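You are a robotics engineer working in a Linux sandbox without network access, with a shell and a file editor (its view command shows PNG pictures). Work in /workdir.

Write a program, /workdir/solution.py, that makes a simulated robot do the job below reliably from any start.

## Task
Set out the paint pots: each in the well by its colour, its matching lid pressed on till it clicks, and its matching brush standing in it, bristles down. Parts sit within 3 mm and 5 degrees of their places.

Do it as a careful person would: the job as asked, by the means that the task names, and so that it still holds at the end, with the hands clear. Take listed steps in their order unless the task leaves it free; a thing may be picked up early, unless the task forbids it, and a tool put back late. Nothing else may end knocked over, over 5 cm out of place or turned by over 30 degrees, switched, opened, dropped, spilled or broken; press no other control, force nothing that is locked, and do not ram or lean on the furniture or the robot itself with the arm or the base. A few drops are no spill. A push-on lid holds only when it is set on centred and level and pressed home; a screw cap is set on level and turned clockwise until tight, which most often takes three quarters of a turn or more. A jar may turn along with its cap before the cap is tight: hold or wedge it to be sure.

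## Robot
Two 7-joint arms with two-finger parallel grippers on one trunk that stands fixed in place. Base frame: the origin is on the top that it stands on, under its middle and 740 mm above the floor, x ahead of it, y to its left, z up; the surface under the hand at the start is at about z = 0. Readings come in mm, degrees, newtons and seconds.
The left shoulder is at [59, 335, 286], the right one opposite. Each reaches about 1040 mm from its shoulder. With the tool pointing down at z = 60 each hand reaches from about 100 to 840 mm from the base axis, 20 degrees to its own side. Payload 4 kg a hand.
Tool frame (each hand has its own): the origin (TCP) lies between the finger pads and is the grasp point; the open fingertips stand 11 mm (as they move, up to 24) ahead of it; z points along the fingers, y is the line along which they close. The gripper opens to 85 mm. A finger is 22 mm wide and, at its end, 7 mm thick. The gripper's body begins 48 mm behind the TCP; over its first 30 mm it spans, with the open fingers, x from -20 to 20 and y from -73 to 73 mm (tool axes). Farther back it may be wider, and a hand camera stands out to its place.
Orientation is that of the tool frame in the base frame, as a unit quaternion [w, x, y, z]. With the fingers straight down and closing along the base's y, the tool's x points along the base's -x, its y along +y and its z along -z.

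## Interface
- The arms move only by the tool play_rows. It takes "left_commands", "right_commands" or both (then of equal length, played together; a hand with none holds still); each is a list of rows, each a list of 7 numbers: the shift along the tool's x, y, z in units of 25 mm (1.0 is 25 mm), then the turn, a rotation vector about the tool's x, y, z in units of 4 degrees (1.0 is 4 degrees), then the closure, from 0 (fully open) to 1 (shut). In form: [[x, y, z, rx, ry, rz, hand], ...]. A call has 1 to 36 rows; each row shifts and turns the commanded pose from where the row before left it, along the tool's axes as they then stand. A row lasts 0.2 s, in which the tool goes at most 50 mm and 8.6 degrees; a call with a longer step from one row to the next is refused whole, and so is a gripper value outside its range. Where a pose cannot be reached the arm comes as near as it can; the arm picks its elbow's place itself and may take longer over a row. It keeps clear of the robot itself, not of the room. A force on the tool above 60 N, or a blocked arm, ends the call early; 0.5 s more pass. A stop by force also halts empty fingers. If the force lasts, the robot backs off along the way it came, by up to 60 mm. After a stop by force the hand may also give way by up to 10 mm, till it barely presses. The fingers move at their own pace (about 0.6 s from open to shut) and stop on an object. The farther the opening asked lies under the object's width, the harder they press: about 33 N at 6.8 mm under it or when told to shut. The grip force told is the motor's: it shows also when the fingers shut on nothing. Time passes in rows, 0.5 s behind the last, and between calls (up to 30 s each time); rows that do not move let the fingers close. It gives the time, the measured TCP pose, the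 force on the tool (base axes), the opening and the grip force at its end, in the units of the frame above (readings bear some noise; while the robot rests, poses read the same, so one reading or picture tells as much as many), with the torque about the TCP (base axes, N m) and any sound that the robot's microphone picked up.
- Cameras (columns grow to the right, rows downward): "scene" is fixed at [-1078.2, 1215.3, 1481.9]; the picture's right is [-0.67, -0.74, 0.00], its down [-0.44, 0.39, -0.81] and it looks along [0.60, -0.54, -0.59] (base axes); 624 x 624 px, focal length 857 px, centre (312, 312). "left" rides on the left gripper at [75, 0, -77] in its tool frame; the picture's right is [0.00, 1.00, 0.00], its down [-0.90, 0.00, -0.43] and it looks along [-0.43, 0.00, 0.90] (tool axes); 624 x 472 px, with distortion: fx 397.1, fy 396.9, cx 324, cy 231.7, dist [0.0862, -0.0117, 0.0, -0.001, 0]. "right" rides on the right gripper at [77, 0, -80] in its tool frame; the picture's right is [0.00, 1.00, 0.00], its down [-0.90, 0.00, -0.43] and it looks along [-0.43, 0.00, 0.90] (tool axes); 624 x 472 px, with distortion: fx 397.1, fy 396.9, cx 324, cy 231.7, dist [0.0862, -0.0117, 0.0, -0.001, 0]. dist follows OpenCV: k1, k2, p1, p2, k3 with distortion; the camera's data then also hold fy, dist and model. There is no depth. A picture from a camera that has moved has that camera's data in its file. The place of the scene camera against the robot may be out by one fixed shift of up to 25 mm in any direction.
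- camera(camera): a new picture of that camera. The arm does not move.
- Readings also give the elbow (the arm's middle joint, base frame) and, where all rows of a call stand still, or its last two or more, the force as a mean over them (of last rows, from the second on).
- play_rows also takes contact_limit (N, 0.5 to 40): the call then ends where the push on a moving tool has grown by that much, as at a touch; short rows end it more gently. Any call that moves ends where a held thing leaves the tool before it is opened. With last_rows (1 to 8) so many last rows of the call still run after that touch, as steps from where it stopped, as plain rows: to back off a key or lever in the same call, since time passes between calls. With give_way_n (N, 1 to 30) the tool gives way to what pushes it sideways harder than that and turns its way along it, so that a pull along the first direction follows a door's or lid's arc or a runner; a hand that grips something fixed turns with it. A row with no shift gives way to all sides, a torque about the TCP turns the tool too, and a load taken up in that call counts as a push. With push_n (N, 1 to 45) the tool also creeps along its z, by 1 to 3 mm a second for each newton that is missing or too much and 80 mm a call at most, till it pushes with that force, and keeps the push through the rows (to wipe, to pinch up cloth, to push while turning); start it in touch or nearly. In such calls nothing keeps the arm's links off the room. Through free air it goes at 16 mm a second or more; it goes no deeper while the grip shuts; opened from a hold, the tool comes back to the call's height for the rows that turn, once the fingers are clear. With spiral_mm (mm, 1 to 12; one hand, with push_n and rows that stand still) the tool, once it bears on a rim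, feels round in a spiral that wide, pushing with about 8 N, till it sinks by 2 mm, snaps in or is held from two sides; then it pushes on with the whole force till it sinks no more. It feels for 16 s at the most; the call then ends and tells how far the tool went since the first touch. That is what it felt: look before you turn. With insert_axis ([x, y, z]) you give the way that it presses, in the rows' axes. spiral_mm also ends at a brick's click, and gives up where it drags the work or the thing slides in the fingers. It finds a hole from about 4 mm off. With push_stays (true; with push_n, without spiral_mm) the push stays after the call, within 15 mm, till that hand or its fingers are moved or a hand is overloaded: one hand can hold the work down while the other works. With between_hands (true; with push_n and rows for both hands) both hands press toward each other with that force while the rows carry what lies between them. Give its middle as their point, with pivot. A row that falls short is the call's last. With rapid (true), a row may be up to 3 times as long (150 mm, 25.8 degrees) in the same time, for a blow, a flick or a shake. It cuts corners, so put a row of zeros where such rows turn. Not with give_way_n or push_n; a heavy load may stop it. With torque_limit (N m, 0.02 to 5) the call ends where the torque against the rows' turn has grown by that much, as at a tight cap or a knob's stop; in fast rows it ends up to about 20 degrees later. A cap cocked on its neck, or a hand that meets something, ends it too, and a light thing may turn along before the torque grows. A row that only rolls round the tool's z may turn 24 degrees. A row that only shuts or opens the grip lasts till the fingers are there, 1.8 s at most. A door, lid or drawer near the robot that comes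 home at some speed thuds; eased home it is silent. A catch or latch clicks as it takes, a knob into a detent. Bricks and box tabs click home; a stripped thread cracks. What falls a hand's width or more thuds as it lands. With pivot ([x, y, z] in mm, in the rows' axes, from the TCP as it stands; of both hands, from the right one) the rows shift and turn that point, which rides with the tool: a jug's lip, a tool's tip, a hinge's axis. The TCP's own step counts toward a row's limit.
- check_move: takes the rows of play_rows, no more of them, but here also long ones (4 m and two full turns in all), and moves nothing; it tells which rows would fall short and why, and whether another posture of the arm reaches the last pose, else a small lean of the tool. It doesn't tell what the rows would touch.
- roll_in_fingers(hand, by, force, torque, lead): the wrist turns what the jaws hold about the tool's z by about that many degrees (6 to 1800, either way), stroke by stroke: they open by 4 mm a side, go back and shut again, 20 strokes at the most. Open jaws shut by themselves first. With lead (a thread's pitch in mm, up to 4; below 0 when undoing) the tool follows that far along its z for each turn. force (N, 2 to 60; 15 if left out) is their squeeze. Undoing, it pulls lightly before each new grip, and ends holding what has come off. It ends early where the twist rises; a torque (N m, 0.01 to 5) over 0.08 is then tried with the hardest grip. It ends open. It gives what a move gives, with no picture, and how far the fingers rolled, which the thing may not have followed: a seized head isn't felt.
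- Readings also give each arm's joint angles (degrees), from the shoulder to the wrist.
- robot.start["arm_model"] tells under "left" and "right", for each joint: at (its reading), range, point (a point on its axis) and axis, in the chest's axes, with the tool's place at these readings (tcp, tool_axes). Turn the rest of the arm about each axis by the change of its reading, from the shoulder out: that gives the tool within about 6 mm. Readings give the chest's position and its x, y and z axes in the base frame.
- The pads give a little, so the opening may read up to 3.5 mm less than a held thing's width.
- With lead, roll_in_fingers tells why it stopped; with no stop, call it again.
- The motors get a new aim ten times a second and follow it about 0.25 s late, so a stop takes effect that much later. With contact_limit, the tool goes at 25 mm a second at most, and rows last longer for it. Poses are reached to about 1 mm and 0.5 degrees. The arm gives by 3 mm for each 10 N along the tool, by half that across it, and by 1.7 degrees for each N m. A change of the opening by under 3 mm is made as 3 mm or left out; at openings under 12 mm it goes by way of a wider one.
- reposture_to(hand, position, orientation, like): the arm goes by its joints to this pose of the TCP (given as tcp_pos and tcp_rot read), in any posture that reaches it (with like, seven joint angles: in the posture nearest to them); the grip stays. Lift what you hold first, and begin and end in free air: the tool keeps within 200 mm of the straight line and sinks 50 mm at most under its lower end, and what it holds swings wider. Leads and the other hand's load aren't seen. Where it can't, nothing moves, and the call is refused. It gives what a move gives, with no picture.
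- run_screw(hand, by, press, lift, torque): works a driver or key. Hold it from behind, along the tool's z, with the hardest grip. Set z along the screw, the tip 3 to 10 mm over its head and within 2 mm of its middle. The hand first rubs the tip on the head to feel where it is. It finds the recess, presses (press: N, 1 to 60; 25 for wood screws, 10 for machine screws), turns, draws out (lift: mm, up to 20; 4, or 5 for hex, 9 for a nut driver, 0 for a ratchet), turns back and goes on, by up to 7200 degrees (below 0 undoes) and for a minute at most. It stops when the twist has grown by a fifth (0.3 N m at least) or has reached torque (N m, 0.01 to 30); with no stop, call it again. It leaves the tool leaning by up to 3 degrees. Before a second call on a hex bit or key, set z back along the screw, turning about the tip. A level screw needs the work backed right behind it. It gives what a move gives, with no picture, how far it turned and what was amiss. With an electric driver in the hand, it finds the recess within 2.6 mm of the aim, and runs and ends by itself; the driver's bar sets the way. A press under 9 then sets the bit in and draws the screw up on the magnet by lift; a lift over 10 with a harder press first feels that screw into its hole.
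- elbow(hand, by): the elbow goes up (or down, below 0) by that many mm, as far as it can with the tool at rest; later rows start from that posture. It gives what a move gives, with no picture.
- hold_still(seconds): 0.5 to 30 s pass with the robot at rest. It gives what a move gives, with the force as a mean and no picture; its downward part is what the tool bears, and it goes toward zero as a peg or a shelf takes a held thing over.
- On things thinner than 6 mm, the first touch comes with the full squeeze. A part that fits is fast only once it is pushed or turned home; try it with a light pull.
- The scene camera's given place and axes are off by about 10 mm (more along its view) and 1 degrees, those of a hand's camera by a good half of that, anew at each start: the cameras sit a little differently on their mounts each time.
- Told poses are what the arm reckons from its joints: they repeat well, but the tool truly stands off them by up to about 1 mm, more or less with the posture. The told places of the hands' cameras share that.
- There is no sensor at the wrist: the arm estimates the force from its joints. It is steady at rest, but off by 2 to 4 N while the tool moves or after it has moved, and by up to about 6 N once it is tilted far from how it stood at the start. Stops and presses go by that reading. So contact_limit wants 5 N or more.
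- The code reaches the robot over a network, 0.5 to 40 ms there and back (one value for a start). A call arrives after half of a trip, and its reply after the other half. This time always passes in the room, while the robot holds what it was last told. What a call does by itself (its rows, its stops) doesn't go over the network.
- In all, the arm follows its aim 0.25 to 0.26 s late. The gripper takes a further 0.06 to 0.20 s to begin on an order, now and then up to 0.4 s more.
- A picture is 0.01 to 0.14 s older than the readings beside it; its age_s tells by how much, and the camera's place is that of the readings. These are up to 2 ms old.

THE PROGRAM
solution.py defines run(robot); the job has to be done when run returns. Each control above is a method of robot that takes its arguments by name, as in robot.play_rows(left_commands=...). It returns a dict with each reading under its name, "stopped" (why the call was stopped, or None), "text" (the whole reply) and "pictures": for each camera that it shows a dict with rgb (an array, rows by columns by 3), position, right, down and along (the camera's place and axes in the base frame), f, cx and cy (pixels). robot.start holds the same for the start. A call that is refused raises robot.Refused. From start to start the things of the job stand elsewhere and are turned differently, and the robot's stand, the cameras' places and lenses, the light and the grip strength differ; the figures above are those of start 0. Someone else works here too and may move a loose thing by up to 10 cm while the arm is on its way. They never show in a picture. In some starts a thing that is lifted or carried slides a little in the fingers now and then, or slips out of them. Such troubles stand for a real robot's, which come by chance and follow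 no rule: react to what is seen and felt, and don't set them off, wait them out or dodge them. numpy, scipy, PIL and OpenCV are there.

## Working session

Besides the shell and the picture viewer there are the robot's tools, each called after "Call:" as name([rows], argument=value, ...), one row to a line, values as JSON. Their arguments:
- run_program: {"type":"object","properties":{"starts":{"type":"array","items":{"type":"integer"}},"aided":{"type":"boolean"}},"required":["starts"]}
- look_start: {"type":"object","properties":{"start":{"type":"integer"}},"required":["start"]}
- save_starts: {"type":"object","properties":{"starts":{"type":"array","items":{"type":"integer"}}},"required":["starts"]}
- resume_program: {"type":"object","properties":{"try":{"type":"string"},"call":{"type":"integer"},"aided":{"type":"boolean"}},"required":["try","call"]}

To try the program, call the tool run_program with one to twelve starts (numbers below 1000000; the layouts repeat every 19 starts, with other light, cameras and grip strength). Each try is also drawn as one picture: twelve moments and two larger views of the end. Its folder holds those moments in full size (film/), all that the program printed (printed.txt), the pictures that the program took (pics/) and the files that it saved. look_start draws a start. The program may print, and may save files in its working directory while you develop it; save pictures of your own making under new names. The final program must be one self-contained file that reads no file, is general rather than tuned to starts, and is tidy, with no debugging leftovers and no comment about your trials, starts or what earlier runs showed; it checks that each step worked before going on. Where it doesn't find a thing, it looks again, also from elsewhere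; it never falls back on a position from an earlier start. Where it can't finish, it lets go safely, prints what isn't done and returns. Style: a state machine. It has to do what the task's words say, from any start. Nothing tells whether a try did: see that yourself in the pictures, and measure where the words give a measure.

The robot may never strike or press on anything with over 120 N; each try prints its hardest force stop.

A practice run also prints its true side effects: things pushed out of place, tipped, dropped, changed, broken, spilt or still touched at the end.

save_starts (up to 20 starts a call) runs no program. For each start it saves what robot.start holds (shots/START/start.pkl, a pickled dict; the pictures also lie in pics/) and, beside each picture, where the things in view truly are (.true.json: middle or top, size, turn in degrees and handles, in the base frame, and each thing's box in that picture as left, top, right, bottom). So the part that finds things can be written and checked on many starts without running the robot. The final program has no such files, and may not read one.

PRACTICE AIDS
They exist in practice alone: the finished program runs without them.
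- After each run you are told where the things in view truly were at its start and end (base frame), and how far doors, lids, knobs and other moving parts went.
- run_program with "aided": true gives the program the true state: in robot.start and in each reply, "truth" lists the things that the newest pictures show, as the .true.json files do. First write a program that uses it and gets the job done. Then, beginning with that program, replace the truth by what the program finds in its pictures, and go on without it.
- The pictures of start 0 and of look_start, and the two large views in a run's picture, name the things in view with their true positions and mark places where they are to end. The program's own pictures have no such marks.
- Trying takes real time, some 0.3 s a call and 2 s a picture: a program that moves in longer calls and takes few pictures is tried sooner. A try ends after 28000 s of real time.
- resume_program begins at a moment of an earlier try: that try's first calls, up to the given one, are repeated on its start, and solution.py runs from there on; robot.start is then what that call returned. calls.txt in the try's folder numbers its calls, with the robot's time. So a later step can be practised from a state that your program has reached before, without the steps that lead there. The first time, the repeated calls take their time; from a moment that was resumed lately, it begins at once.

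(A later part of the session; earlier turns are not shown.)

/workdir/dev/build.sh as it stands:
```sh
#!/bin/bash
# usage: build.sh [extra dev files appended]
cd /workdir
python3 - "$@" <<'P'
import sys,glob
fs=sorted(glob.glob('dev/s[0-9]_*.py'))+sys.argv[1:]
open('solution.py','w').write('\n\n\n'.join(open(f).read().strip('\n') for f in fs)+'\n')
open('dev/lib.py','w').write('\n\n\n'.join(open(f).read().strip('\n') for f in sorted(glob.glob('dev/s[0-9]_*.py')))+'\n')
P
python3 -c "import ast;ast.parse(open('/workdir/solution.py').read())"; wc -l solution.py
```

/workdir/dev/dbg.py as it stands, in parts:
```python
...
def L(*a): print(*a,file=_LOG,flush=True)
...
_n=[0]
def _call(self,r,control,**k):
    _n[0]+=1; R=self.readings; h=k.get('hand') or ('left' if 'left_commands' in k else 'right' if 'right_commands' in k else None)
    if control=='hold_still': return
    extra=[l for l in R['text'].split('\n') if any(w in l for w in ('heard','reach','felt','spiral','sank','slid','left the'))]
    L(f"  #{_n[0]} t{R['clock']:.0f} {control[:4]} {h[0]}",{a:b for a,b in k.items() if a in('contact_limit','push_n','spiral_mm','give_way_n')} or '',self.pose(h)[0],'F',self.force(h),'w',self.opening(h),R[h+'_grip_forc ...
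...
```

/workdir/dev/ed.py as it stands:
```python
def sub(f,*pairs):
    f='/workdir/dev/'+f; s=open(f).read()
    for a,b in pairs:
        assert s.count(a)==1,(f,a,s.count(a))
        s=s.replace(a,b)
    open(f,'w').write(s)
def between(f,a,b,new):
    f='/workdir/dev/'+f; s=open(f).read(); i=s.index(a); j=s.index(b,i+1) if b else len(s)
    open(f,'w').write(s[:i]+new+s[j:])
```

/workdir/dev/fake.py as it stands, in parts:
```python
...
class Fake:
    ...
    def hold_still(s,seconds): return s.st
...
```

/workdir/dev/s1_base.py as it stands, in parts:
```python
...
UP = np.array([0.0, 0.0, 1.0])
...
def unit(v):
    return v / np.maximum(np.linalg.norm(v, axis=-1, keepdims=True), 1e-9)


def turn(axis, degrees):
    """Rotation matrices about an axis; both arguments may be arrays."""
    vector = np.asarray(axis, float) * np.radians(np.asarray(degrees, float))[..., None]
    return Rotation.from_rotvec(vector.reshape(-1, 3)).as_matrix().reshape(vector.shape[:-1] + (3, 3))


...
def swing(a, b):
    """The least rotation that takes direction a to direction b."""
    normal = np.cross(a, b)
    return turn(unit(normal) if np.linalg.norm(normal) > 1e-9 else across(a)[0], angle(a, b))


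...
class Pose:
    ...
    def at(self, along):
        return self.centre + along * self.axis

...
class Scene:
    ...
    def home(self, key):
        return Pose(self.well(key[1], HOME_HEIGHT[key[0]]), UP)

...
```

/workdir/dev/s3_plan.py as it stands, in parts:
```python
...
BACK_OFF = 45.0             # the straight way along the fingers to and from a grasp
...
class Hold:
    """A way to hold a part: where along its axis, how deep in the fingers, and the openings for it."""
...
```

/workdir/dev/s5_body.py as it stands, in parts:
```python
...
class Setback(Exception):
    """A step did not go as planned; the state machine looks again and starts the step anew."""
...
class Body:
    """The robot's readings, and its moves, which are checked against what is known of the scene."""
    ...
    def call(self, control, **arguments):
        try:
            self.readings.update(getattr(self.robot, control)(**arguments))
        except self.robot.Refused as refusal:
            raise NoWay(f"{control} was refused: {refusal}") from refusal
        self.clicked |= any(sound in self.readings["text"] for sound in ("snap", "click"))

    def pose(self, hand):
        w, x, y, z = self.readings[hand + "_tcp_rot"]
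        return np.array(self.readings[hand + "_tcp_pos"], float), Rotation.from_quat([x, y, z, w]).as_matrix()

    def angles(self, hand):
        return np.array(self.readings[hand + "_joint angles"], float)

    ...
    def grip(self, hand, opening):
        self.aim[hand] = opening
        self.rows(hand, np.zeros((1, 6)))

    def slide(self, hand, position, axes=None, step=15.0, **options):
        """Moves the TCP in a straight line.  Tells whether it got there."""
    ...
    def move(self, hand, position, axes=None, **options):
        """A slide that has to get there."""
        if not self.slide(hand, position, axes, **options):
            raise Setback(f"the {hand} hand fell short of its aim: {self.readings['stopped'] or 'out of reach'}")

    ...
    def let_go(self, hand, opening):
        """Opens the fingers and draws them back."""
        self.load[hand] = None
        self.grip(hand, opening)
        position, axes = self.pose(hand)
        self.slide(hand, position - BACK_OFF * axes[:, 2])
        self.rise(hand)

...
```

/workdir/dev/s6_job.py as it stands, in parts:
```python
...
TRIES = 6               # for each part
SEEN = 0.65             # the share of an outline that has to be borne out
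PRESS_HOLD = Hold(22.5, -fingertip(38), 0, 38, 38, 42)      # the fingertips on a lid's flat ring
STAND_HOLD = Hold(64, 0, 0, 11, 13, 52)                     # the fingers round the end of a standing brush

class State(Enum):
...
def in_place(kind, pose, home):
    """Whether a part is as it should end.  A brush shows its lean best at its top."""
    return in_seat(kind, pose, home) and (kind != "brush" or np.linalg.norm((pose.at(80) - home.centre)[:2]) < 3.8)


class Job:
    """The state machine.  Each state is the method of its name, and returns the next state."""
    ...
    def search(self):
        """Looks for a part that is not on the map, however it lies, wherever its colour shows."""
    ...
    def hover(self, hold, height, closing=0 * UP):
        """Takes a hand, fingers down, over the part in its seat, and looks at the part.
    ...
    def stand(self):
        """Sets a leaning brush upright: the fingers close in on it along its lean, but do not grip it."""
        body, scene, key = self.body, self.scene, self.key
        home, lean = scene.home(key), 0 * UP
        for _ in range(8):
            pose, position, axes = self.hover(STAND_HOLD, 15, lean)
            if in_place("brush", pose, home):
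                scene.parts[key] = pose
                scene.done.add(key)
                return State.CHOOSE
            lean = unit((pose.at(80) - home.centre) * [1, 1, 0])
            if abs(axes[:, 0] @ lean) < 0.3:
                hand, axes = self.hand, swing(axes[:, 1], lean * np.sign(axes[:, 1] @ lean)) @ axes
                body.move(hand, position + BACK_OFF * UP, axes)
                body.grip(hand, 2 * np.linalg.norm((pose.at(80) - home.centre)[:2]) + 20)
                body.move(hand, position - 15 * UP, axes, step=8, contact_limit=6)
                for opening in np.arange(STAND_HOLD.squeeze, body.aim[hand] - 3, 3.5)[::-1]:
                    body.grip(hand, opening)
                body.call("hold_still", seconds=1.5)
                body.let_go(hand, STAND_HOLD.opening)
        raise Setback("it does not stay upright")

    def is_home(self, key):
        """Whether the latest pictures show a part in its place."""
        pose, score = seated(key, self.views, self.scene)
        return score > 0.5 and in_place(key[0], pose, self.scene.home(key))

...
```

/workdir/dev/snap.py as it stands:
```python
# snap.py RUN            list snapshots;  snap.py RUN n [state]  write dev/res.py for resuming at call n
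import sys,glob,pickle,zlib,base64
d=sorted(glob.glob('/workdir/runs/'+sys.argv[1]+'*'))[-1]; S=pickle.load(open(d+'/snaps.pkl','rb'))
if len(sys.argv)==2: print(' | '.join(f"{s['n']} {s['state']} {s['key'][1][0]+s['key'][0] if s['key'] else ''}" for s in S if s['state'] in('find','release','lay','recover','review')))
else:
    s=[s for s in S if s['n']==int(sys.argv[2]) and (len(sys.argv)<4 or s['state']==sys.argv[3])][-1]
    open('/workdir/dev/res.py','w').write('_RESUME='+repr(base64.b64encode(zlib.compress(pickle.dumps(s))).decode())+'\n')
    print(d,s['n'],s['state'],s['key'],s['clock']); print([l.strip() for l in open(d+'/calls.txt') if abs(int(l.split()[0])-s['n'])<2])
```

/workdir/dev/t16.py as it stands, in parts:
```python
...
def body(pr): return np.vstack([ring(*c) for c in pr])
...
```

```bash
cd /workdir; grep -E "AFTER|STOOD|KNOCKED|SETBACK|^STAND|seated \('brush" runs/014_start102/log.txt | sed -e "s/array(//; s/seated ('brush', '[a-z]*') pics//; s/ ax .*moved.*score/ sc/" | cut -c1-110 | awk '{printf "%s%s", $0, (/AFTER|KNOCKED|STOOD|^STAND/ ? "\n" : " ")}' | tr -s ' ' | cut -c1-260 | head -90; python3 dev/snap.py 014
```

```text
 AFTER release ([ 1.2, -1.7]), 0)
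STAND ('brush', 'red') cpu 43
 [385] at [312.5 137.9 97.9] sc 0.93 ERR [ 0.5 -0.1 -0.1] tilt 0 STOOD ([ 1.2, -1.7]), 0)
 KNOCKED ([-5.8, 4.3]), 7)
STAND ('brush', 'red') cpu 43
 [396] at [308.9 137.3 97.9] sc 0.55 ERR [ 3.9 -6.7 -0.1] tilt 7 [396] at [306.4 144.3 97.8] sc 0.94 ERR [ 1.4 0.3 -0.2] tilt 7 [400] at [306.3 143.4 97.8] sc 0.87 ERR [ 1.3 -0.6 -0.2] tilt 7 AFTER 13 ([-4.8, 6.3]), 8)
 [422] at [306.7 142.7 97.8] sc 0.72 ERR [ 0.7 -3.3 -0.2] tilt 8 [422] at [306.1 140.7 97.9] sc 0.65 ERR [ 0.1 -5.3 -0.1] tilt 8 [422] at [308.2 147.2 97.3] sc 0.91 ERR [ 2.2 1.2 -0.7] tilt 8 [426] at [308.7 147.1 97.4] sc 0.70 ERR [ 2.7 1.1 -0.6] tilt 8 [426]
 [449] at [311.3 138. 98. ] sc 0.92 ERR [ 0.3 -1. 0. ] tilt 1 STOOD ([ 0.2, -0.7]), 1)
 KNOCKED ([ 2.2, -3.7]), 3)
STAND ('brush', 'red') cpu 46
 [460] at [309.8 134.8 97.9] sc 0.79 ERR [-3.2 -1.2 -0.1] tilt 3 [460] at [312.5 135.9 97.8] sc 0.92 ERR [-0.5 -0.1 -0.2] tilt 3 AFTER 13 ([-1.8, 1.3]), 1)
 [478] at [309.2 139.2 98. ] sc 0.90 ERR [ 0.2 -1.8 0. ] tilt 1 STOOD ([-1.8, 1.3]), 1)
 AFTER release ([1.6, 0.3]), 0)
STAND ('brush', 'yellow') cpu 50
 [519] at [312.8 59.6 97.9] sc 0.93 ERR [ 0.8 -0.4 -0.1] tilt 0 STOOD ([1.6, 0.3]), 0)
 KNOCKED ([-2.4, -3.7]), 4)
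STAND ('brush', 'yellow') cpu 51
 [530] at [307.7 55.9 97.8] sc 0.92 ERR [-0.3 -0.1 -0.2] tilt 4 [534] at [307.5 56.3 97.7] sc 0.92 ERR [-0.5 0.3 -0.3] tilt 4 AFTER 13 ([-3.4, 3.3]), 4)
 [552] at [308.6 61.7 98. ] sc 0.94 ERR [ 1.6 -1.3 -0. ] tilt 4 [556] at [308.4 63.8 97.9] sc 0.70 ERR [ 1.4 0.8 -0.1] tilt 4 [556] at [307.3 62.8 97.8] sc 0.89 ERR [ 0.3 -0.2 -0.2] tilt 4 AFTER 13 ([-3.4, -3.7]), 4)
 [574] at [308.5 57.1 98. ] sc 0.84 ERR [1.5 1.1 0. ] tilt 4 [580] at [306. 58.2 98. ] sc 0.76 ERR [-1. 2.2 -0. ] tilt 4 [580] at [306.9 57. 98. ] sc 0.87 ERR [-0.1 1. -0. ] tilt 4 AFTER 13 ([-4.4, 4.3]), 5)
 [599] at [306.7 62.9 97.9] sc 0.76 ERR [ 0.7 -1.1 -0.1] tilt 5 [599] at [306.7 62.9 97.8] sc 0.74 ERR [ 0.7 -1.1 -0.2] tilt 5 [599] at [305.6 63.8 97.8] sc 0.85 ERR [-0.4 -0.2 -0.2] tilt 5 [604] at [306.3 63.2 97.9] sc 0.88 ERR [ 0.3 -0.8 -0.1] tilt 5 AFTER 1
 SETBACK it does not stay upright STAND ('brush', 'yellow') cpu 62
 [673] at [312.6 59. 98. ] sc 0.91 ERR [ 0.6 -1. -0. ] tilt 0 STOOD ([1.6, 0.3]), 0)
 KNOCKED ([-6.4, -2.7]), 7)
STAND ('brush', 'yellow') cpu 62
 [684] at [305. 56.3 97.8] sc 0.91 ERR [ 1. -0.7 -0.2] tilt 7 AFTER 13 ([0.6, 0.3]), 1)
 [706] at [311.5 59.1 98. ] sc 0.89 ERR [ 0.5 -0.9 -0. ] tilt 1 STOOD ([0.6, 0.3]), 1)
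 KNOCKED ([3.6, 2.3]), 3)
STAND ('brush', 'yellow') cpu 63
 [717] at [314.5 60.5 98. ] sc 0.85 ERR [ 0.5 -1.5 -0. ] tilt 3 AFTER 13 ([-2.4, 0.3]), 1)
 [735] at [309.3 58.3 97.9] sc 0.88 ERR [ 1.3 -1.7 -0.1] tilt 1 STOOD ([-2.4, 0.3]), 1)
 AFTER release ([ 1. , -1.7]), 0)
STAND ('brush', 'green') cpu 67
 [778] at [309.3 -22. 98.1] sc 0.86 ERR [-1.7 -0. 0.1] tilt 0 STOOD ([ 1. , -1.7]), 0)
 KNOCKED ([-1. , 5.3]), 6)
STAND ('brush', 'green') cpu 67
 [789] at [307.6 -15.4 97.9] sc 0.88 ERR [-1.4 -0.4 -0.1] tilt 6 [794] at [308.4 -15.2 97.9] sc 0.88 ERR [-0.6 -0.2 -0.1] tilt 6 AFTER 13 ([ 1. , -1.7]), 0)
 [814] at [310.2 -22.5 98.1] sc 0.89 ERR [-0.8 -0.5 0.1] tilt 0 STOOD ([ 1. , -1.7]), 0)
 KNOCKED ([ 2. , -3.7]), 3)
STAND ('brush', 'green') cpu 69
 [825] at [311.3 -24.7 97.9] sc 0.87 ERR [-0.7 -0.7 -0.1] tilt 3 AFTER 13 ([-0. , 4.3]), 3)
 [843] at [308.8 -17.3 98.1] sc 0.88 ERR [-1.2 -1.3 0.1] tilt 3 AFTER 13 ([-0. , 2.3]), 2)
 [860] at [308.6 -18.7 98.1] sc 0.87 ERR [-1.4 -0.7 0.1] tilt 2 AFTER 13 ([-0. , 4.3]), 3)
 [875] at [308.5 -16.9 98.1] sc 0.89 ERR [-1.5 -0.9 0.1] tilt 3 AFTER 13 ([1. , 0.3]), 0)
 [892] at [309.2 -20.8 98. ] sc 0.87 ERR [-1.8 -0.8 0. ] tilt 0 STOOD ([1. , 0.3]), 0)
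 AFTER release ([ 1.3, -0.7]), 0)
STAND ('brush', 'blue') cpu 74
 [938] at [ 308.5 -101. 97.9] sc 0.91 ERR [-2.5 -0. -0.1] tilt 0 STOOD ([ 1.3, -0.7]), 0)
 KNOCKED ([-1.7, 7.3]), 8)
STAND ('brush', 'blue') cpu 75
 [949] at [310.3 -92.7 97.4] sc 0.65 ERR [ 2.3 0.3 -0.6] tilt 8 [949] at [306.7 -94. 97.5] sc 0.91 ERR [-1.3 -1. -0.5] tilt 8 [954] at [307.7 -93.1 97.5] sc 0.84 ERR [-0.3 -0.1 -0.5] tilt 8 AFTER 13 ([ 1.3, -0.7]), 1)
 [977] at [ 309.4 -101.9 97.9] sc 0.91 ERR [-1.6 -0.9 -0.1] tilt 1 STOOD ([ 1.3, -0.7]), 1)
 KNOCKED ([ 1.3, -3.7]), 3)
STAND ('brush', 'blue') cpu 77
 [988] at [ 310.8 -104.2 97.8] sc 0.91 ERR [-0.2 -0.2 -0.2] tilt 3 AFTER 13 ([ 2.3, -3.7]), 3)
 [1005] at [ 312.1 -103.9 97.8] sc 0.78 ERR [ 0.1 0.1 -0.2] tilt 3 [1005] at [ 308.4 -104.7 97.9] sc 0.78 ERR [-3.6 -0.7 -0.1] tilt 3 [1005] at [ 309.7 -104.4 97.9] sc 0.92 ERR [-2.3 -0.4 -0.1] tilt 3 AFTER 13 ([ 2.3, -3.7]), 3)
 [1022] at [ 310.9 -104.3 97.8] sc 0.90 ERR [-1.1 -0.3 -0.2] tilt 3 AFTER 13 ([-0.7, 4.3]), 3)
 [1040] at [308.5 -96.4 97.8] sc 0.92 ERR [-0.5 -0.4 -0.2] tilt 3 AFTER 13 ([0.3, 0.3]), 0)
 [1057] at [ 308.7 -100.7 97.9] sc 0.90 ERR [-1.3 -0.7 -0.1] tilt 0 STOOD ([0.3, 0.3]), 0)
 [1070, 1065, 1062, 1073] at [308.6 59.4 97.6] sc 0.95 ERR [ 0.6 -0.6 -0.4] tilt 1 [1065, 1070, 1062, 1073] at [310.8 -20.4 97.5] sc 0.94 ERR [-0.2 -0.4 -0.5] tilt 0 [1062, 1065, 1073] at [310.5 140.3 97.7] sc 0.96 ERR [ 1.5 -0.7 -0.3] tilt 1 [1073, 1070, 1062
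88 find rpot | 107 release rpot | 111 find ypot | 132 release ypot | 137 find gpot | 161 release gpot | 166 find bpot | 191 release bpot | 195 find rlid | 218 release rlid | 232 find ylid | 254 release ylid | 268 find glid | 289 release glid | 304 find blid | 326 release blid | 342 find rbrush | 375 release rbrush | 479 find ybrush | 509 release ybrush | 620 recover ybrush | 666 find ybrush | 736 find gbrush | 767 release gbrush | 893 find bbrush | 924 release bbrush | 1058 review bbrush
```

```bash
cd /workdir/dev; cat > e.py <<'EOF'
from ed import *
sub('s6_job.py',('''                for opening in np.arange(STAND_HOLD.squeeze, body.aim[hand] - 3, 3.5)[::-1]:
                    body.grip(hand, opening)
                body.call("hold_still", seconds=1.5)
''','''                for opening in STEPS:
                    if opening < body.aim[hand] - 3 or opening == 13:
                        body.grip(hand, opening)
                body.call("hold_still", seconds=0.5)
'''),('SEEN = 0.65 ','STEPS = (30, 23, 17, 9, 13)\nSEEN = 0.65 '))
EOF
python3 e.py; cat > x1.py <<'EOF'
_stand=Job.stand; _rng=np.random.default_rng(1)
def _T(self):
    b=self.body; r=b.robot.hold_still(seconds=0.5); _n[0]+=1
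    t=[t for t in r['truth'] if t.get('name')==self.key[1]+' chubby brush']
    return t and f"{int(t[0]['centre'][0]-310)},{int(t[0]['centre'][1]-140)}t{t[0]['tilt']}"
_lg=Body.let_go; _seq=[]
def _let(self,hand,opening):
    _lg(self,hand,opening); _seq.append(_T(_job[0]))
Body.let_go=_let
def stand(self):
    global STEPS
    for i in range(28):
        STEPS=[(30,23,17,9,13),(30,23,17,9),(30,23,19,15.5,11.8)][i%3]
        try: _stand(self)
        except Setback as e: _seq.append(str(e)[:20])
        b=self.body; h=self.hand; L('SEQ',STEPS[3:],*_seq); _seq.clear()
        p,R=b.pose(h); a=_rng.uniform(-50,50); self.scene.done.discard(self.key)
        c=np.r_[self.scene.home(self.key).centre[:2],165]; R=turn(UP,a*(1 if abs(b.angles(h)[6])<110 else 0))@R
        b.grip(h,40); b.move(h,c,R); b.grip(h,20); b.slide(h,c+R[:,1]*(9+3*(i%2))*_rng.choice([-1,1]),step=12); b.grip(h,60); b.move(h,p); _seq.append(_T(self))
    return State.END
Job.stand=stand
EOF
cd ..; python3 dev/snap.py 014 375 release; dev/build.sh dev/dbg.py dev/res.py dev/x1.py
```

```text
/workdir/runs/014_start102 375 release ('brush', 'red') 610.0
['374 605.8 s play_rows', '375 610.0 s play_rows', '376 610.9 s play_rows']
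1991 solution.py
```

Call:
resume_program(try="runs/014_start102", call=375, aided=true)

```text
start 102: the program ran to its end; ended at 2215 s after 1447 calls; force stops 0; side effects: none; picture: runs/015_start102/film.png
truly, at the start (base frame, mm): red paint pot middle [337.0, 322.0, 30.0], turned -26.0 degrees; red chubby brush middle [294.0, -372.0, 24.0], turned -92.0 degrees; yellow paint pot middle [418.0, 476.0, 30.0], turned -34.0 degrees; yellow chubby brush middle [300.0, -222.0, 24.0], turned -92.0 degrees; green paint pot middle [153.0, 365.0, 30.0], turned 5.0 degrees; green chubby brush middle [296.0, -322.0, 24.0], turned -92.0 degrees; blue paint pot middle [161.0, 210.0, 30.0], turned 9.0 degrees; blue chubby brush middle [298.0, -274.0, 24.0], turned -92.0 degrees; red funnel lid middle [401.0, 134.0, 29.0], turned -83.0 degrees; yellow funnel lid middle [413.0, -94.0, 20.0], turned 147.0 degrees; green funnel lid middle [391.0, 213.0, 29.0], turned -83.0 degrees; blue funnel lid middle [476.0, 3.0, 20.0], turned 133.0 degrees; leaflet middle [637.0, 28.0, 133.0], turned -92.0 degrees; lid block middle [405.0, 94.0, 19.0], turned -83.0 degrees; brush rest middle [297.0, -298.0, 13.0], turned -92.0 degrees
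truly, at the end (base frame, mm): red paint pot middle [310.0, 140.0, 38.0], turned -16.0 degrees; red chubby brush middle [310.0, 145.0, 98.0], turned 138.0 degrees; yellow paint pot middle [310.0, 60.0, 38.0], turned -104.0 degrees; yellow chubby brush middle [300.0, -222.0, 24.0], turned -92.0 degrees; green paint pot middle [310.0, -20.0, 38.0], turned -3.0 degrees; green chubby brush middle [296.0, -322.0, 24.0], turned -92.0 degrees; blue paint pot middle [310.0, -100.0, 38.0], turned -2.0 degrees; red funnel lid middle [310.0, 140.0, 50.0], turned -72.0 degrees; yellow funnel lid middle [310.0, 60.0, 50.0], turned 177.0 degrees; green funnel lid middle [310.0, -20.0, 50.0], turned -93.0 degrees; blue funnel lid middle [310.0, -100.0, 50.0], turned 114.0 degrees
Not done: red brush, yellow brush, green brush, blue brush
```

```bash
cd /workdir; grep SEQ runs/015_start102/log.txt | sort -s -k2,3
```

```text
SEQ (15.5, 11.8) -2,4t4 4,2t3 3,-2t2 -4,2t4 -4,2t4 -4,-4t5 it does not stay upr
SEQ (15.5, 11.8) 3,2t3 3,2t3 2,1t1 3,2t3 3,-4t3 1,0t0
SEQ (15.5, 11.8) 5,-3t5 -2,-5t5 0,1t0
SEQ (15.5, 11.8) -4,1t4 -4,2t4 -5,2t5 -5,2t6 -6,3t8 0,-1t2
SEQ (15.5, 11.8) 2,-5t4 2,-2t2 -1,1t2
SEQ (15.5, 11.8) 4,0t3 0,-1t0
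SEQ (15.5, 11.8) 1,-6t5 1,0t1
SEQ (15.5, 11.8) 6,3t7 3,-7t8 7,1t8 6,-3t7 -2,0t0
SEQ (15.5, 11.8) 8,1t8 -1,0t1
SEQ (9, 13) 2,-2t0
SEQ (9, 13) 4,-2t3 -1,0t1
SEQ (9, 13) -2,4t4 3,2t3 0,0t0
SEQ (9, 13) 5,-3t5 -3,-4t4 4,-3t4 0,0t0
SEQ (9, 13) 4,-4t4 -1,0t1
SEQ (9, 13) 2,-4t3 2,-4t3 1,-1t0
SEQ (9, 13) -4,-1t4 -3,-3t3 4,1t3 1,-1t0
SEQ (9, 13) 2,-7t8 7,-3t8 -2,0t0
SEQ (9, 13) 8,0t8 -1,0t0
SEQ (9, 13) 0,-2t2 -1,-1t1
SEQ (9,) -2,3t3 2,-4t3 -2,3t4 0,-2t1
SEQ (9,) -3,3t4 -4,2t5 1,-1t1
SEQ (9,) -4,0t4 -4,0t4 -5,0t4 -4,0t4 -5,0t5 -5,1t5 -1,-4t3 it does not stay upr
SEQ (9,) -5,5t8 0,0t1
SEQ (9,) 4,-2t4 -3,2t3 4,-2t3 -4,2t3 1,0t0
SEQ (9,) 5,-1t5 4,-2t3 0,-1t0
SEQ (9,) 5,-2t5 -1,0t0
SEQ (9,) 5,-6t8 7,-2t7 6,1t6 -1,0t0
SEQ (9,) 7,0t8 -2,0t1
```

```bash
cd /workdir/dev; cat > e.py <<'EOF'
from ed import *
between('s6_job.py','    def stand(self):','    def is_home(','''    def stand(self):
        """Sets a leaning brush upright: the fingers close on it along its lean, and ease off again."""
        body, scene, key = self.body, self.scene, self.key
        home, lean = scene.home(key), 0 * UP
        for _ in range(12):
            pose, position, axes = self.hover(STAND_HOLD, 27, lean)
            if in_place("brush", pose, home):
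                scene.parts[key] = pose
                scene.done.add(key)
                return State.CHOOSE
            top = (pose.at(80) - home.centre) * [1, 1, 0]
            lean = unit(top)
            if abs(axes[:, 0] @ lean) < 0.3:
                hand, axes = self.hand, swing(axes[:, 1], lean * np.sign(axes[:, 1] @ lean)) @ axes
                position = position + lean * np.clip((pose.at(-80) - home.centre) @ lean, -1.2, 1.2)
                body.move(hand, position + BACK_OFF * UP, axes)
                body.grip(hand, min(2 * np.linalg.norm(top) + 20, 70))
                body.move(hand, position - 27 * UP, axes, step=8, contact_limit=6)
                for opening in (23, 17, STAND_HOLD.squeeze, 13):
                    body.grip(hand, opening)
                body.call("hold_still", seconds=0.5)
                body.let_go(hand, STAND_HOLD.opening)
                body.move(hand, position + BACK_OFF * UP)
        raise Setback("it does not stay upright")

''')
sub('s6_job.py',('STEPS = (30, 23, 17, 9, 13)\n',''),('Hold(64, 0, 0, 11, 13, 52) ','Hold(52, 0, 0, 11, 9, 52)  '),('< 3.8)','< 3.6)'))
EOF
python3 e.py; cat >> dbg.py <<'EOF'
_lg=Body.let_go
def _let(self,hand,opening):
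    _lg(self,hand,opening); j=_job[0]
    if j.key[0]=='brush':
        r=self.robot.hold_still(seconds=0.5); _n[0]+=1; T={t.get('name'):t for t in r.get('truth') or []}
        t,p=T.get(j.key[1]+' chubby brush'),T.get(j.key[1]+' funnel lid')
        if t and p: L('   AFTER','stand' if opening==52 else 'release',f"{int(t['centre'][0]-p['centre'][0])},{int(t['centre'][1]-p['centre'][1])}t{t['tilt']}")
Body.let_go=_let
EOF
cat > sm.py <<'EOF'
# sm.py RUNPREFIX : compact summary of each run's log
import sys,glob,re
for d in sorted(sum((glob.glob('/workdir/runs/'+a+'*') for a in sys.argv[1:]),[])):
    try: T=open(d+'/log.txt').read().split('\n')
    except OSError: continue
    n=int(d.split('start')[1]); o=[]; key=''
    for i,l in enumerate(T):
        m=re.match(r"([A-Z]+) \('(\w+)', '(\w)",l)
        if m: key=m[3]+m[2]
        if l.startswith(('MAP','SEARCH','LAY')): o.append(l.split()[0])
        if 'SETBACK' in l: o.append(f'[{i+1} {key}:{l[10:50]}]')
        if 'AFTER' in l: o.append(('~' if 'stand' in l else key[:2]+':')+l.split()[-1])
        if 'left the' in l and 'play' in l and 'w 4' not in l or 'spiral' in l: o.append(f'<{i+1} {key} '+('spiral' if 'spiral' in l else 'left')+'>')
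        if 'thud' in l: o.append(f'<{i+1} thud>')
        m=re.search(r'inspect.*moved \[(.*?)\] ([\d.]+) score ([\d.]+)',l)
        if m and float(m[3])>.7 and (max(abs(float(x)) for x in m[1].split())>4.5 or float(m[2])>4): o.append(f'<{i+1} {key} slid {m[1].split()} {m[2]}>'.replace("'",''))
    print(d.split('/')[-1],f'L{n%19}',*o)
EOF
cd ..; dev/build.sh dev/dbg.py
```

```text
1974 solution.py
```

Call:
run_program(starts=[209,210,213,214,219,222], aided=true)

```text
start 209: the program ran to its end; ended at 1312 s after 773 calls; force stops 0; side effects: none; picture: runs/016_start209/film.png
truly, at the start (base frame, mm): red paint pot middle [365.0, 172.0, 30.0], turned -107.0 degrees; red chubby brush middle [229.0, -446.0, 24.0], turned -100.0 degrees; yellow paint pot middle [427.0, 354.0, 30.0], turned -87.0 degrees; yellow chubby brush middle [255.0, -298.0, 24.0], turned -100.0 degrees; green paint pot middle [357.0, 431.0, 30.0], turned 91.0 degrees; green chubby brush middle [238.0, -397.0, 24.0], turned -100.0 degrees; blue paint pot middle [66.0, 212.0, 30.0], turned 81.0 degrees; red funnel lid middle [406.0, 33.0, 28.0], turned 12.0 degrees; yellow funnel lid middle [405.0, -207.0, 28.0], turned 158.0 degrees; green funnel lid middle [308.0, 290.0, 23.0], turned -109.0 degrees; blue funnel lid middle [359.0, -114.0, 29.0], turned -90.0 degrees; leaflet middle [606.0, 51.0, 133.0], turned -88.0 degrees; brush rest middle [242.0, -373.0, 13.0], turned -100.0 degrees; lid block middle [360.0, -74.0, 19.0], turned -90.0 degrees
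truly, at the end (base frame, mm): red paint pot middle [260.0, 90.0, 38.0], turned -77.0 degrees; red chubby brush middle [260.0, 90.0, 98.0], turned -43.0 degrees; yellow paint pot middle [260.0, 10.0, 38.0], turned -86.0 degrees; yellow chubby brush middle [262.0, 10.0, 98.0], turned 129.0 degrees; green paint pot middle [260.0, -70.0, 38.0], turned 98.0 degrees; green chubby brush middle [260.0, -69.0, 98.0], turned 168.0 degrees; blue paint pot middle [260.0, -150.0, 38.0], turned 71.0 degrees; blue chubby brush middle [259.0, -152.0, 98.0], turned 56.0 degrees; red funnel lid middle [260.0, 90.0, 50.0], turned 52.0 degrees; yellow funnel lid middle [260.0, 10.0, 50.0], turned -142.0 degrees; green funnel lid middle [260.0, -70.0, 50.0], turned -156.0 degrees; blue funnel lid middle [260.0, -150.0, 50.0], turned -110.0 degrees
something on the table has moved
release yellow brush: no free path for the left arm
map yellow brush: no free path for the left arm
All four paint pots are set out.

start 210: the program ran to its end; ended at 1255 s after 741 calls; force stops 0; side effects: none; picture: runs/016_start210/film.png
truly, at the start (base frame, mm): red paint pot middle [364.0, 212.0, 30.0], turned -16.0 degrees; red chubby brush middle [296.0, -470.0, 24.0], turned -98.0 degrees; yellow paint pot middle [209.0, 261.0, 30.0], turned -117.0 degrees; yellow chubby brush middle [317.0, -321.0, 24.0], turned -98.0 degrees; green chubby brush middle [303.0, -420.0, 24.0], turned -98.0 degrees; blue paint pot middle [175.0, 162.0, 30.0], turned -19.0 degrees; blue chubby brush middle [310.0, -372.0, 24.0], turned -98.0 degrees; red funnel lid middle [392.0, -54.0, 20.0], turned -106.0 degrees; yellow funnel lid middle [318.0, -224.0, 29.0], turned -93.0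 degrees; green funnel lid middle [305.0, 103.0, 29.0], turned -172.0 degrees; blue funnel lid middle [323.0, -144.0, 29.0], turned -93.0 degrees; leaflet middle [533.0, -79.0, 133.0], turned -90.0 degrees; lid block middle [325.0, -104.0, 19.0], turned -93.0 degrees; brush rest middle [306.0, -396.0, 13.0], turned -98.0 degrees
truly, at the end (base frame, mm): red paint pot middle [210.0, 40.0, 38.0], turned -56.0 degrees; red chubby brush middle [210.0, 40.0, 98.0], turned -60.0 degrees; yellow paint pot middle [210.0, -40.0, 38.0], turned 173.0 degrees; yellow chubby brush middle [210.0, -40.0, 98.0], turned -158.0 degrees; green paint pot middle [210.0, -120.0, 38.0], turned -38.0 degrees; green chubby brush middle [212.0, -119.0, 98.0], turned -101.0 degrees; blue paint pot middle [210.0, -200.0, 38.0], turned 12.0 degrees; blue chubby brush middle [210.0, -200.0, 98.0], turned 157.0 degrees; red funnel lid middle [210.0, 40.0, 50.0], turned 98.0 degrees; yellow funnel lid middle [210.0, -40.0, 50.0], turned -54.0 degrees; green funnel lid middle [210.0, -120.0, 50.0], turned 121.0 degrees; blue funnel lid middle [210.0, -200.0, 50.0], turned -113.0 degrees
something on the table has moved
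All four paint pots are set out.

start 213: the program ran to its end; ended at 1041 s after 643 calls; force stops 0; side effects: none; picture: runs/016_start213/film.png
truly, at the start (base frame, mm): red paint pot middle [354.0, 84.0, 30.0], turned -99.0 degrees; red chubby brush middle [293.0, -577.0, 24.0], turned -118.0 degrees; yellow paint pot middle [225.0, 301.0, 30.0], turned 85.0 degrees; yellow chubby brush middle [363.0, -445.0, 24.0], turned -118.0 degrees; green paint pot middle [55.0, 194.0, 30.0], turned 141.0 degrees; green chubby brush middle [316.0, -533.0, 24.0], turned -118.0 degrees; blue paint pot middle [166.0, -54.0, 30.0], turned 145.0 degrees; blue chubby brush middle [339.0, -491.0, 24.0], turned -118.0 degrees; red funnel lid middle [452.0, -91.0, 29.0], turned -90.0 degrees; yellow funnel lid middle [451.0, -251.0, 29.0], turned -90.0 degrees; green funnel lid middle [446.0, 62.0, 20.0], turned -136.0 degrees; blue funnel lid middle [451.0, -171.0, 29.0], turned -90.0 degrees; brush rest middle [328.0, -512.0, 13.0], turned -118.0 degrees; leaflet middle [653.0, -198.0, 133.0], turned -94.0 degrees; lid block middle [451.0, -131.0, 19.0], turned -90.0 degrees
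truly, at the end (base frame, mm): yellow chubby brush middle [311.0, -140.0, 98.0], turned -51.0 degrees; green paint pot middle [310.0, -220.0, 38.0], turned 22.0 degrees; green chubby brush middle [311.0, -221.0, 98.0], turned -111.0 degrees; blue paint pot middle [310.0, -300.0, 38.0], turned 175.0 degrees; blue chubby brush middle [311.0, -301.0, 98.0], turned 170.0 degrees; yellow funnel lid middle [310.0, -140.0, 50.0], turned -41.0 degrees; green funnel lid middle [310.0, -220.0, 50.0], turned 22.0 degrees; blue funnel lid middle [310.0, -300.0, 50.0], turned -120.0 degrees
something on the table has moved
All four paint pots are set out.

start 214: the program ran to its end; ended at 1414 s after 904 calls; force stops 0; side effects: none; picture: runs/016_start214/film.png
truly, at the start (base frame, mm): red paint pot middle [387.0, 145.0, 30.0], turned 162.0 degrees; red chubby brush middle [188.0, -423.0, 24.0], turned -122.0 degrees; yellow paint pot middle [237.0, 248.0, 30.0], turned -31.0 degrees; yellow chubby brush middle [267.0, -295.0, 24.0], turned -122.0 degrees; green paint pot middle [247.0, 365.0, 30.0], turned 46.0 degrees; green chubby brush middle [214.0, -380.0, 24.0], turned -122.0 degrees; blue chubby brush middle [240.0, -339.0, 24.0], turned -122.0 degrees; red funnel lid middle [384.0, -9.0, 28.0], turned -113.0 degrees; yellow funnel lid middle [384.0, -142.0, 28.0], turned 6.0 degrees; green funnel lid middle [493.0, 61.0, 20.0], turned -139.0 degrees; blue funnel lid middle [476.0, -71.0, 28.0], turned -35.0 degrees; leaflet middle [666.0, -146.0, 133.0], turned -91.0 degrees; lid block middle [430.0, -80.0, 19.0], turned -90.0 degrees; brush rest middle [227.0, -359.0, 13.0], turned -122.0 degrees
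truly, at the end (base frame, mm): red paint pot middle [310.0, 40.0, 38.0], turned 20.0 degrees; red chubby brush middle [310.0, 41.0, 98.0], turned -43.0 degrees; yellow paint pot middle [310.0, -40.0, 38.0], turned -12.0 degrees; yellow chubby brush middle [310.0, -41.0, 98.0], turned 125.0 degrees; green paint pot middle [310.0, -120.0, 38.0], turned 66.0 degrees; green chubby brush middle [309.0, -119.0, 98.0], turned 84.0 degrees; blue paint pot middle [310.0, -200.0, 38.0], turned 98.0 degrees; blue chubby brush middle [309.0, -201.0, 98.0], turned 74.0 degrees; red funnel lid middle [310.0, 40.0, 50.0], turned -103.0 degrees; yellow funnel lid middle [310.0, -40.0, 50.0], turned -16.0 degrees; green funnel lid middle [310.0, -120.0, 50.0], turned -156.0 degrees; blue funnel lid middle [310.0, -200.0, 50.0], turned -46.0 degrees
carry red pot: the left arm was stopped: stopped (left hand): the held thing left the tool; the commanded pose is now the measured one
the blue brush is not in its place any more
All four paint pots are set out.

start 219: the program ran to its end; ended at 1251 s after 744 calls; force stops 0; side effects: none; picture: runs/016_start219/film.png
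truly, at the start (base frame, mm): red paint pot middle [300.0, 283.0, 30.0], turned -163.0 degrees; red chubby brush middle [244.0, -368.0, 24.0], turned -75.0 degrees; yellow paint pot middle [368.0, 378.0, 30.0], turned 54.0 degrees; yellow chubby brush middle [204.0, -224.0, 24.0], turned -75.0 degrees; green paint pot middle [87.0, 443.0, 30.0], turned 58.0 degrees; green chubby brush middle [231.0, -320.0, 24.0], turned -75.0 degrees; blue chubby brush middle [218.0, -274.0, 24.0], turned -75.0 degrees; red funnel lid middle [362.0, 100.0, 29.0], turned -95.0 degrees; yellow funnel lid middle [412.0, -69.0, 20.0], turned -154.0 degrees; green funnel lid middle [400.0, 273.0, 23.0], turned 28.0 degrees; blue funnel lid middle [355.0, 20.0, 29.0], turned -95.0 degrees; leaflet middle [587.0, 179.0, 133.0], turned -93.0 degrees; lid block middle [358.0, 60.0, 19.0], turned -95.0 degrees; brush rest middle [224.0, -297.0, 13.0], turned -75.0 degrees
truly, at the end (base frame, mm): red paint pot middle [260.0, 190.0, 38.0], turned 167.0 degrees; red chubby brush middle [260.0, 190.0, 98.0], turned -24.0 degrees; yellow paint pot middle [260.0, 110.0, 38.0], turned 60.0 degrees; yellow chubby brush middle [260.0, 110.0, 98.0], turned 141.0 degrees; green paint pot middle [260.0, 30.0, 38.0], turned 11.0 degrees; green chubby brush middle [260.0, 30.0, 98.0], turned 143.0 degrees; blue paint pot middle [260.0, -50.0, 38.0], turned 49.0 degrees; blue chubby brush middle [261.0, -50.0, 98.0], turned 80.0 degrees; red funnel lid middle [260.0, 190.0, 50.0], turned -96.0 degrees; yellow funnel lid middle [260.0, 110.0, 50.0], turned -122.0 degrees; green funnel lid middle [260.0, 30.0, 50.0], turned 98.0 degrees; blue funnel lid middle [260.0, -50.0, 50.0], turned -95.0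 degrees
insert yellow pot: it does not go in
carry blue pot: the right arm was stopped: stopped (right hand): the held thing left the tool; the commanded pose is now the measured one
All four paint pots are set out.

start 222: the program ran to its end; ended at 1648 s after 930 calls; force stops 0; side effects: none; picture: runs/016_start222/film.png
truly, at the start (base frame, mm): red chubby brush middle [160.0, -548.0, 24.0], turned -95.0 degrees; yellow paint pot middle [346.0, 307.0, 30.0], turned -99.0 degrees; yellow chubby brush middle [173.0, -399.0, 24.0], turned -95.0 degrees; green paint pot middle [53.0, 192.0, 30.0], turned -160.0 degrees; green chubby brush middle [164.0, -498.0, 24.0], turned -95.0 degrees; blue paint pot middle [182.0, 159.0, 30.0], turned -130.0 degrees; blue chubby brush middle [169.0, -450.0, 24.0], turned -95.0 degrees; red funnel lid middle [400.0, -49.0, 23.0], turned -89.0 degrees; yellow funnel lid middle [330.0, -250.0, 29.0], turned -90.0 degrees; green funnel lid middle [292.0, 112.0, 23.0], turned 97.0 degrees; blue funnel lid middle [330.0, -170.0, 29.0], turned -90.0 degrees; leaflet middle [554.0, -85.0, 133.0], turned -88.0 degrees; lid block middle [330.0, -130.0, 19.0], turned -90.0 degrees
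truly, at the end (base frame, mm): red paint pot middle [210.0, -10.0, 38.0], turned -4.0 degrees; red chubby brush middle [210.0, -8.0, 98.0], turned -128.0 degrees; yellow paint pot middle [210.0, -90.0, 38.0], turned -89.0 degrees; yellow chubby brush middle [209.0, -89.0, 98.0], turned -156.0 degrees; green paint pot middle [210.0, -170.0, 38.0], turned -132.0 degrees; green chubby brush middle [211.0, -170.0, 98.0], turned -105.0 degrees; blue paint pot middle [210.0, -250.0, 38.0], turned -111.0 degrees; blue chubby brush middle [210.0, -252.0, 98.0], turned -130.0 degrees; red funnel lid middle [210.0, -10.0, 50.0], turned -80.0 degrees; yellow funnel lid middle [210.0, -90.0, 50.0], turned -140.0 degrees; green funnel lid middle [210.0, -170.0, 50.0], turned 87.0 degrees; blue funnel lid middle [210.0, -250.0, 50.0], turned -100.0 degrees
carry green pot: the right arm was stopped: stopped (right hand): the held thing left the tool; the commanded pose is now the measured one
something on the table has moved
find yellow brush: no grasp takes it to its place
All four paint pots are set out.
```

```bash
cd /workdir; python3 dev/sm.py 016; for s in 214 219 222; do grep -n -B7 -A3 "left the tool; the" runs/016_start$s/log.txt | grep -v SETBACK | cut -c1-150 | head -10; echo; done
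```

```text
016_start209 L0 MAP <280 glid spiral> MAP rb:5,-1t5 ~5,0t4 ~0,-5t4 ~1,3t2 ~4,0t4 ~0,-5t4 ~0,0t0 yb:2,0t1 [558 ybrush:no free path for the left arm] MAP [561 ybrush:no free path for the left arm] MAP LAY gb:78,390t90 gb:0,1t0 bb:-1,-2t0
016_start210 L1 MAP MAP rb:1,-4t2 ~0,0t0 yb:0,0t1 gb:-4,-4t6 ~3,-2t2 ~-5,-4t7 ~2,1t0 bb:-4,3t4 ~0,0t0
016_start213 L4 MAP MAP rb:-1,5t5 ~0,0t1 yb:-4,3t4 ~1,0t0 gb:1,-1t0 bb:2,0t1 ~1,-1t0
016_start214 L5 MAP [57 rpot:the left arm was stopped: stopped (left ] MAP SEARCH <382 blid spiral> rb:-5,0t6 ~2,-4t4 ~1,-5t4 ~1,-5t4 ~0,1t0 yb:4,1t3 ~-2,4t4 ~-1,4t4 ~0,-1t0 gb:-6,1t7 ~0,-4t4 ~-2,-5t5 ~1,-5t5 ~1,-5t4 ~-5,0t4 ~-1,1t0 bb:-5,-1t5 ~-1,-1t1
016_start219 L10 MAP <101 ypot spiral> [103 ypot:it does not go in] <109 ypot slid [0.4, -0.4, -5.1] 1.0> <173 thud> [174 bpot:the right arm was stopped: stopped (righ] MAP LAY <220 bpot slid [1.2, 1., -2.2] 5.9> rb:0,0t1 yb:-5,-1t4 ~0,4t3 ~4,0t2 ~0,4t4 ~-3,-3t3 ~0,0t1 gb:0,0t0 bb:1,0t0
016_start222 L13 MAP <128 thud> [129 gpot:the right arm was stopped: stopped (righ] MAP MAP <276 rlid spiral> rb:1,-4t4 ~-4,0t3 ~1,-4t4 ~0,2t1 LAY yb:108,331t90 LAY yb:109,330t90 [588 ybrush:no grasp takes it to its place] MAP yb:-1,1t1 gb:3,1t3 ~0,-5t5 ~4,0t3 ~0,-4t3 ~-4,0t3 ~1,0t0 bb:0,-2t1
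49-  #94 t188 play l  [386.7 143.5 107.3] F [ 0.6  0.2 -0.4] w 74.4 0.1 
50-   pick ('pot', 'red') pics [91, 96] at [387.4 144.3  30.9] ax [ 0.   0.1 57.3] moved [0.4 0.4 0.9] 0.1 score 0.99 ERR [ 0.4 -0.7  0.9] tilt 0
51-  #97 t190 play l  [387.5 144.4  95. ] F [ 0.2 -0.6  0.8] w 74.4 0.0 
52-  #98 t193 play l {'contact_limit': 7} [387.2 144.3  49.6] F [ 0.4  0.4 -0.4] w 74.4 0.0 
53-  #99 t194 play l  [387.1 144.3  49.7] F [-0.1  0.5 -0.4] w 49.3 16.6 
54-  #100 t196 play l  [387.4 144.1 143.8] F [-0.5 -0.5 -2. ] w 49.3 17.6 
55-CARRY ('pot', 'red') cpu 25
56:  #101 t198 repo l  [311.3  39.6 142.9] F [ 0.2  0.9 -0.6] w 45.3 0.0 stopped (left hand): the held thing left the tool; the commanded pose is now 
58-RECOVER ('pot', 'red') cpu 25
59-MAP ('pot', 'red') cpu 25

166-  #188 t354 play r  [ 79.9 196.4 107.4] F [ 0.4 -1.3  0.4] w 74.0 0.0 
167-   pick ('pot', 'blue') pics [183, 190] at [ 80.1 197.6  30.4] ax [-0.2  0.1 57.3] moved [0.3 1.2 0.4] 0.2 score 0.98 ERR [0.1 0.6 0.4] tilt 0
168-  #191 t356 play r  [ 79.6 197.2  95.3] F [ 0.7 -0.8  1.4] w 74.0 0.1 
169-  #192 t358 play r {'contact_limit': 7} [ 80.  197.3  49.6] F [-0.9  0.1  1.5] w 74.0 0.1 
170-  #193 t360 play r  [ 80.  197.3  49.7] F [-0.7  0.1  1.8] w 50.0 17.4 
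171-  #194 t362 play r  [ 80.1 197.5 143.6] F [-0.3 -0.3  0.6] w 50.0 20.3 
172-CARRY ('pot', 'blue') cpu 27
173:  #195 t363 repo r  [183.7 116.1 146.3] F [ 0.3 -1.3 -0.1] w 46.4 0.1 stopped (right hand): the held thing left the tool; the commanded pose is no
175-RECOVER ('pot', 'blue') cpu 27
176-MAP ('pot', 'blue') cpu 27

121-  #158 t278 play r  [ 39.6 190.9 110.2] F [-2.9 -0.2 -0.4] w 73.9 0.0 
122-   pick ('pot', 'green') pics [152, 160] at [ 53.2 191.8  30.6] ax [ 0.1  0.  57.3] moved [0.2 1.  0.6] 0.1 score 0.98 ERR [ 0.2 -0.2  0.6] tilt 0
123-  #161 t280 play r  [ 39.9 191.3  98.9] F [-2.3  0.3 -0.7] w 73.9 0.0 
124-  #162 t283 play r {'contact_limit': 7} [ 51.8 192.   55.2] F [-2.3 -0.5 -0.4] w 73.9 0.1 
125-  #163 t284 play r  [ 52.1 191.9  55.5] F [-2.   0.  -0.2] w 49.9 18.2 
126-  #164 t286 play r  [ 52.1 191.5 149.7] F [-2.4 -0.7 -1.8] w 49.9 18.0 
127-CARRY ('pot', 'green') cpu 24
128:  #165 t288 repo r  [138.7 115.3 152.3] F [-2.2  0.1 -0.9] w 44.5 0.1 stopped (right hand): the held thing left the tool; the commanded pose is no
130-RECOVER ('pot', 'green') cpu 24
131-MAP ('pot', 'green') cpu 24
```

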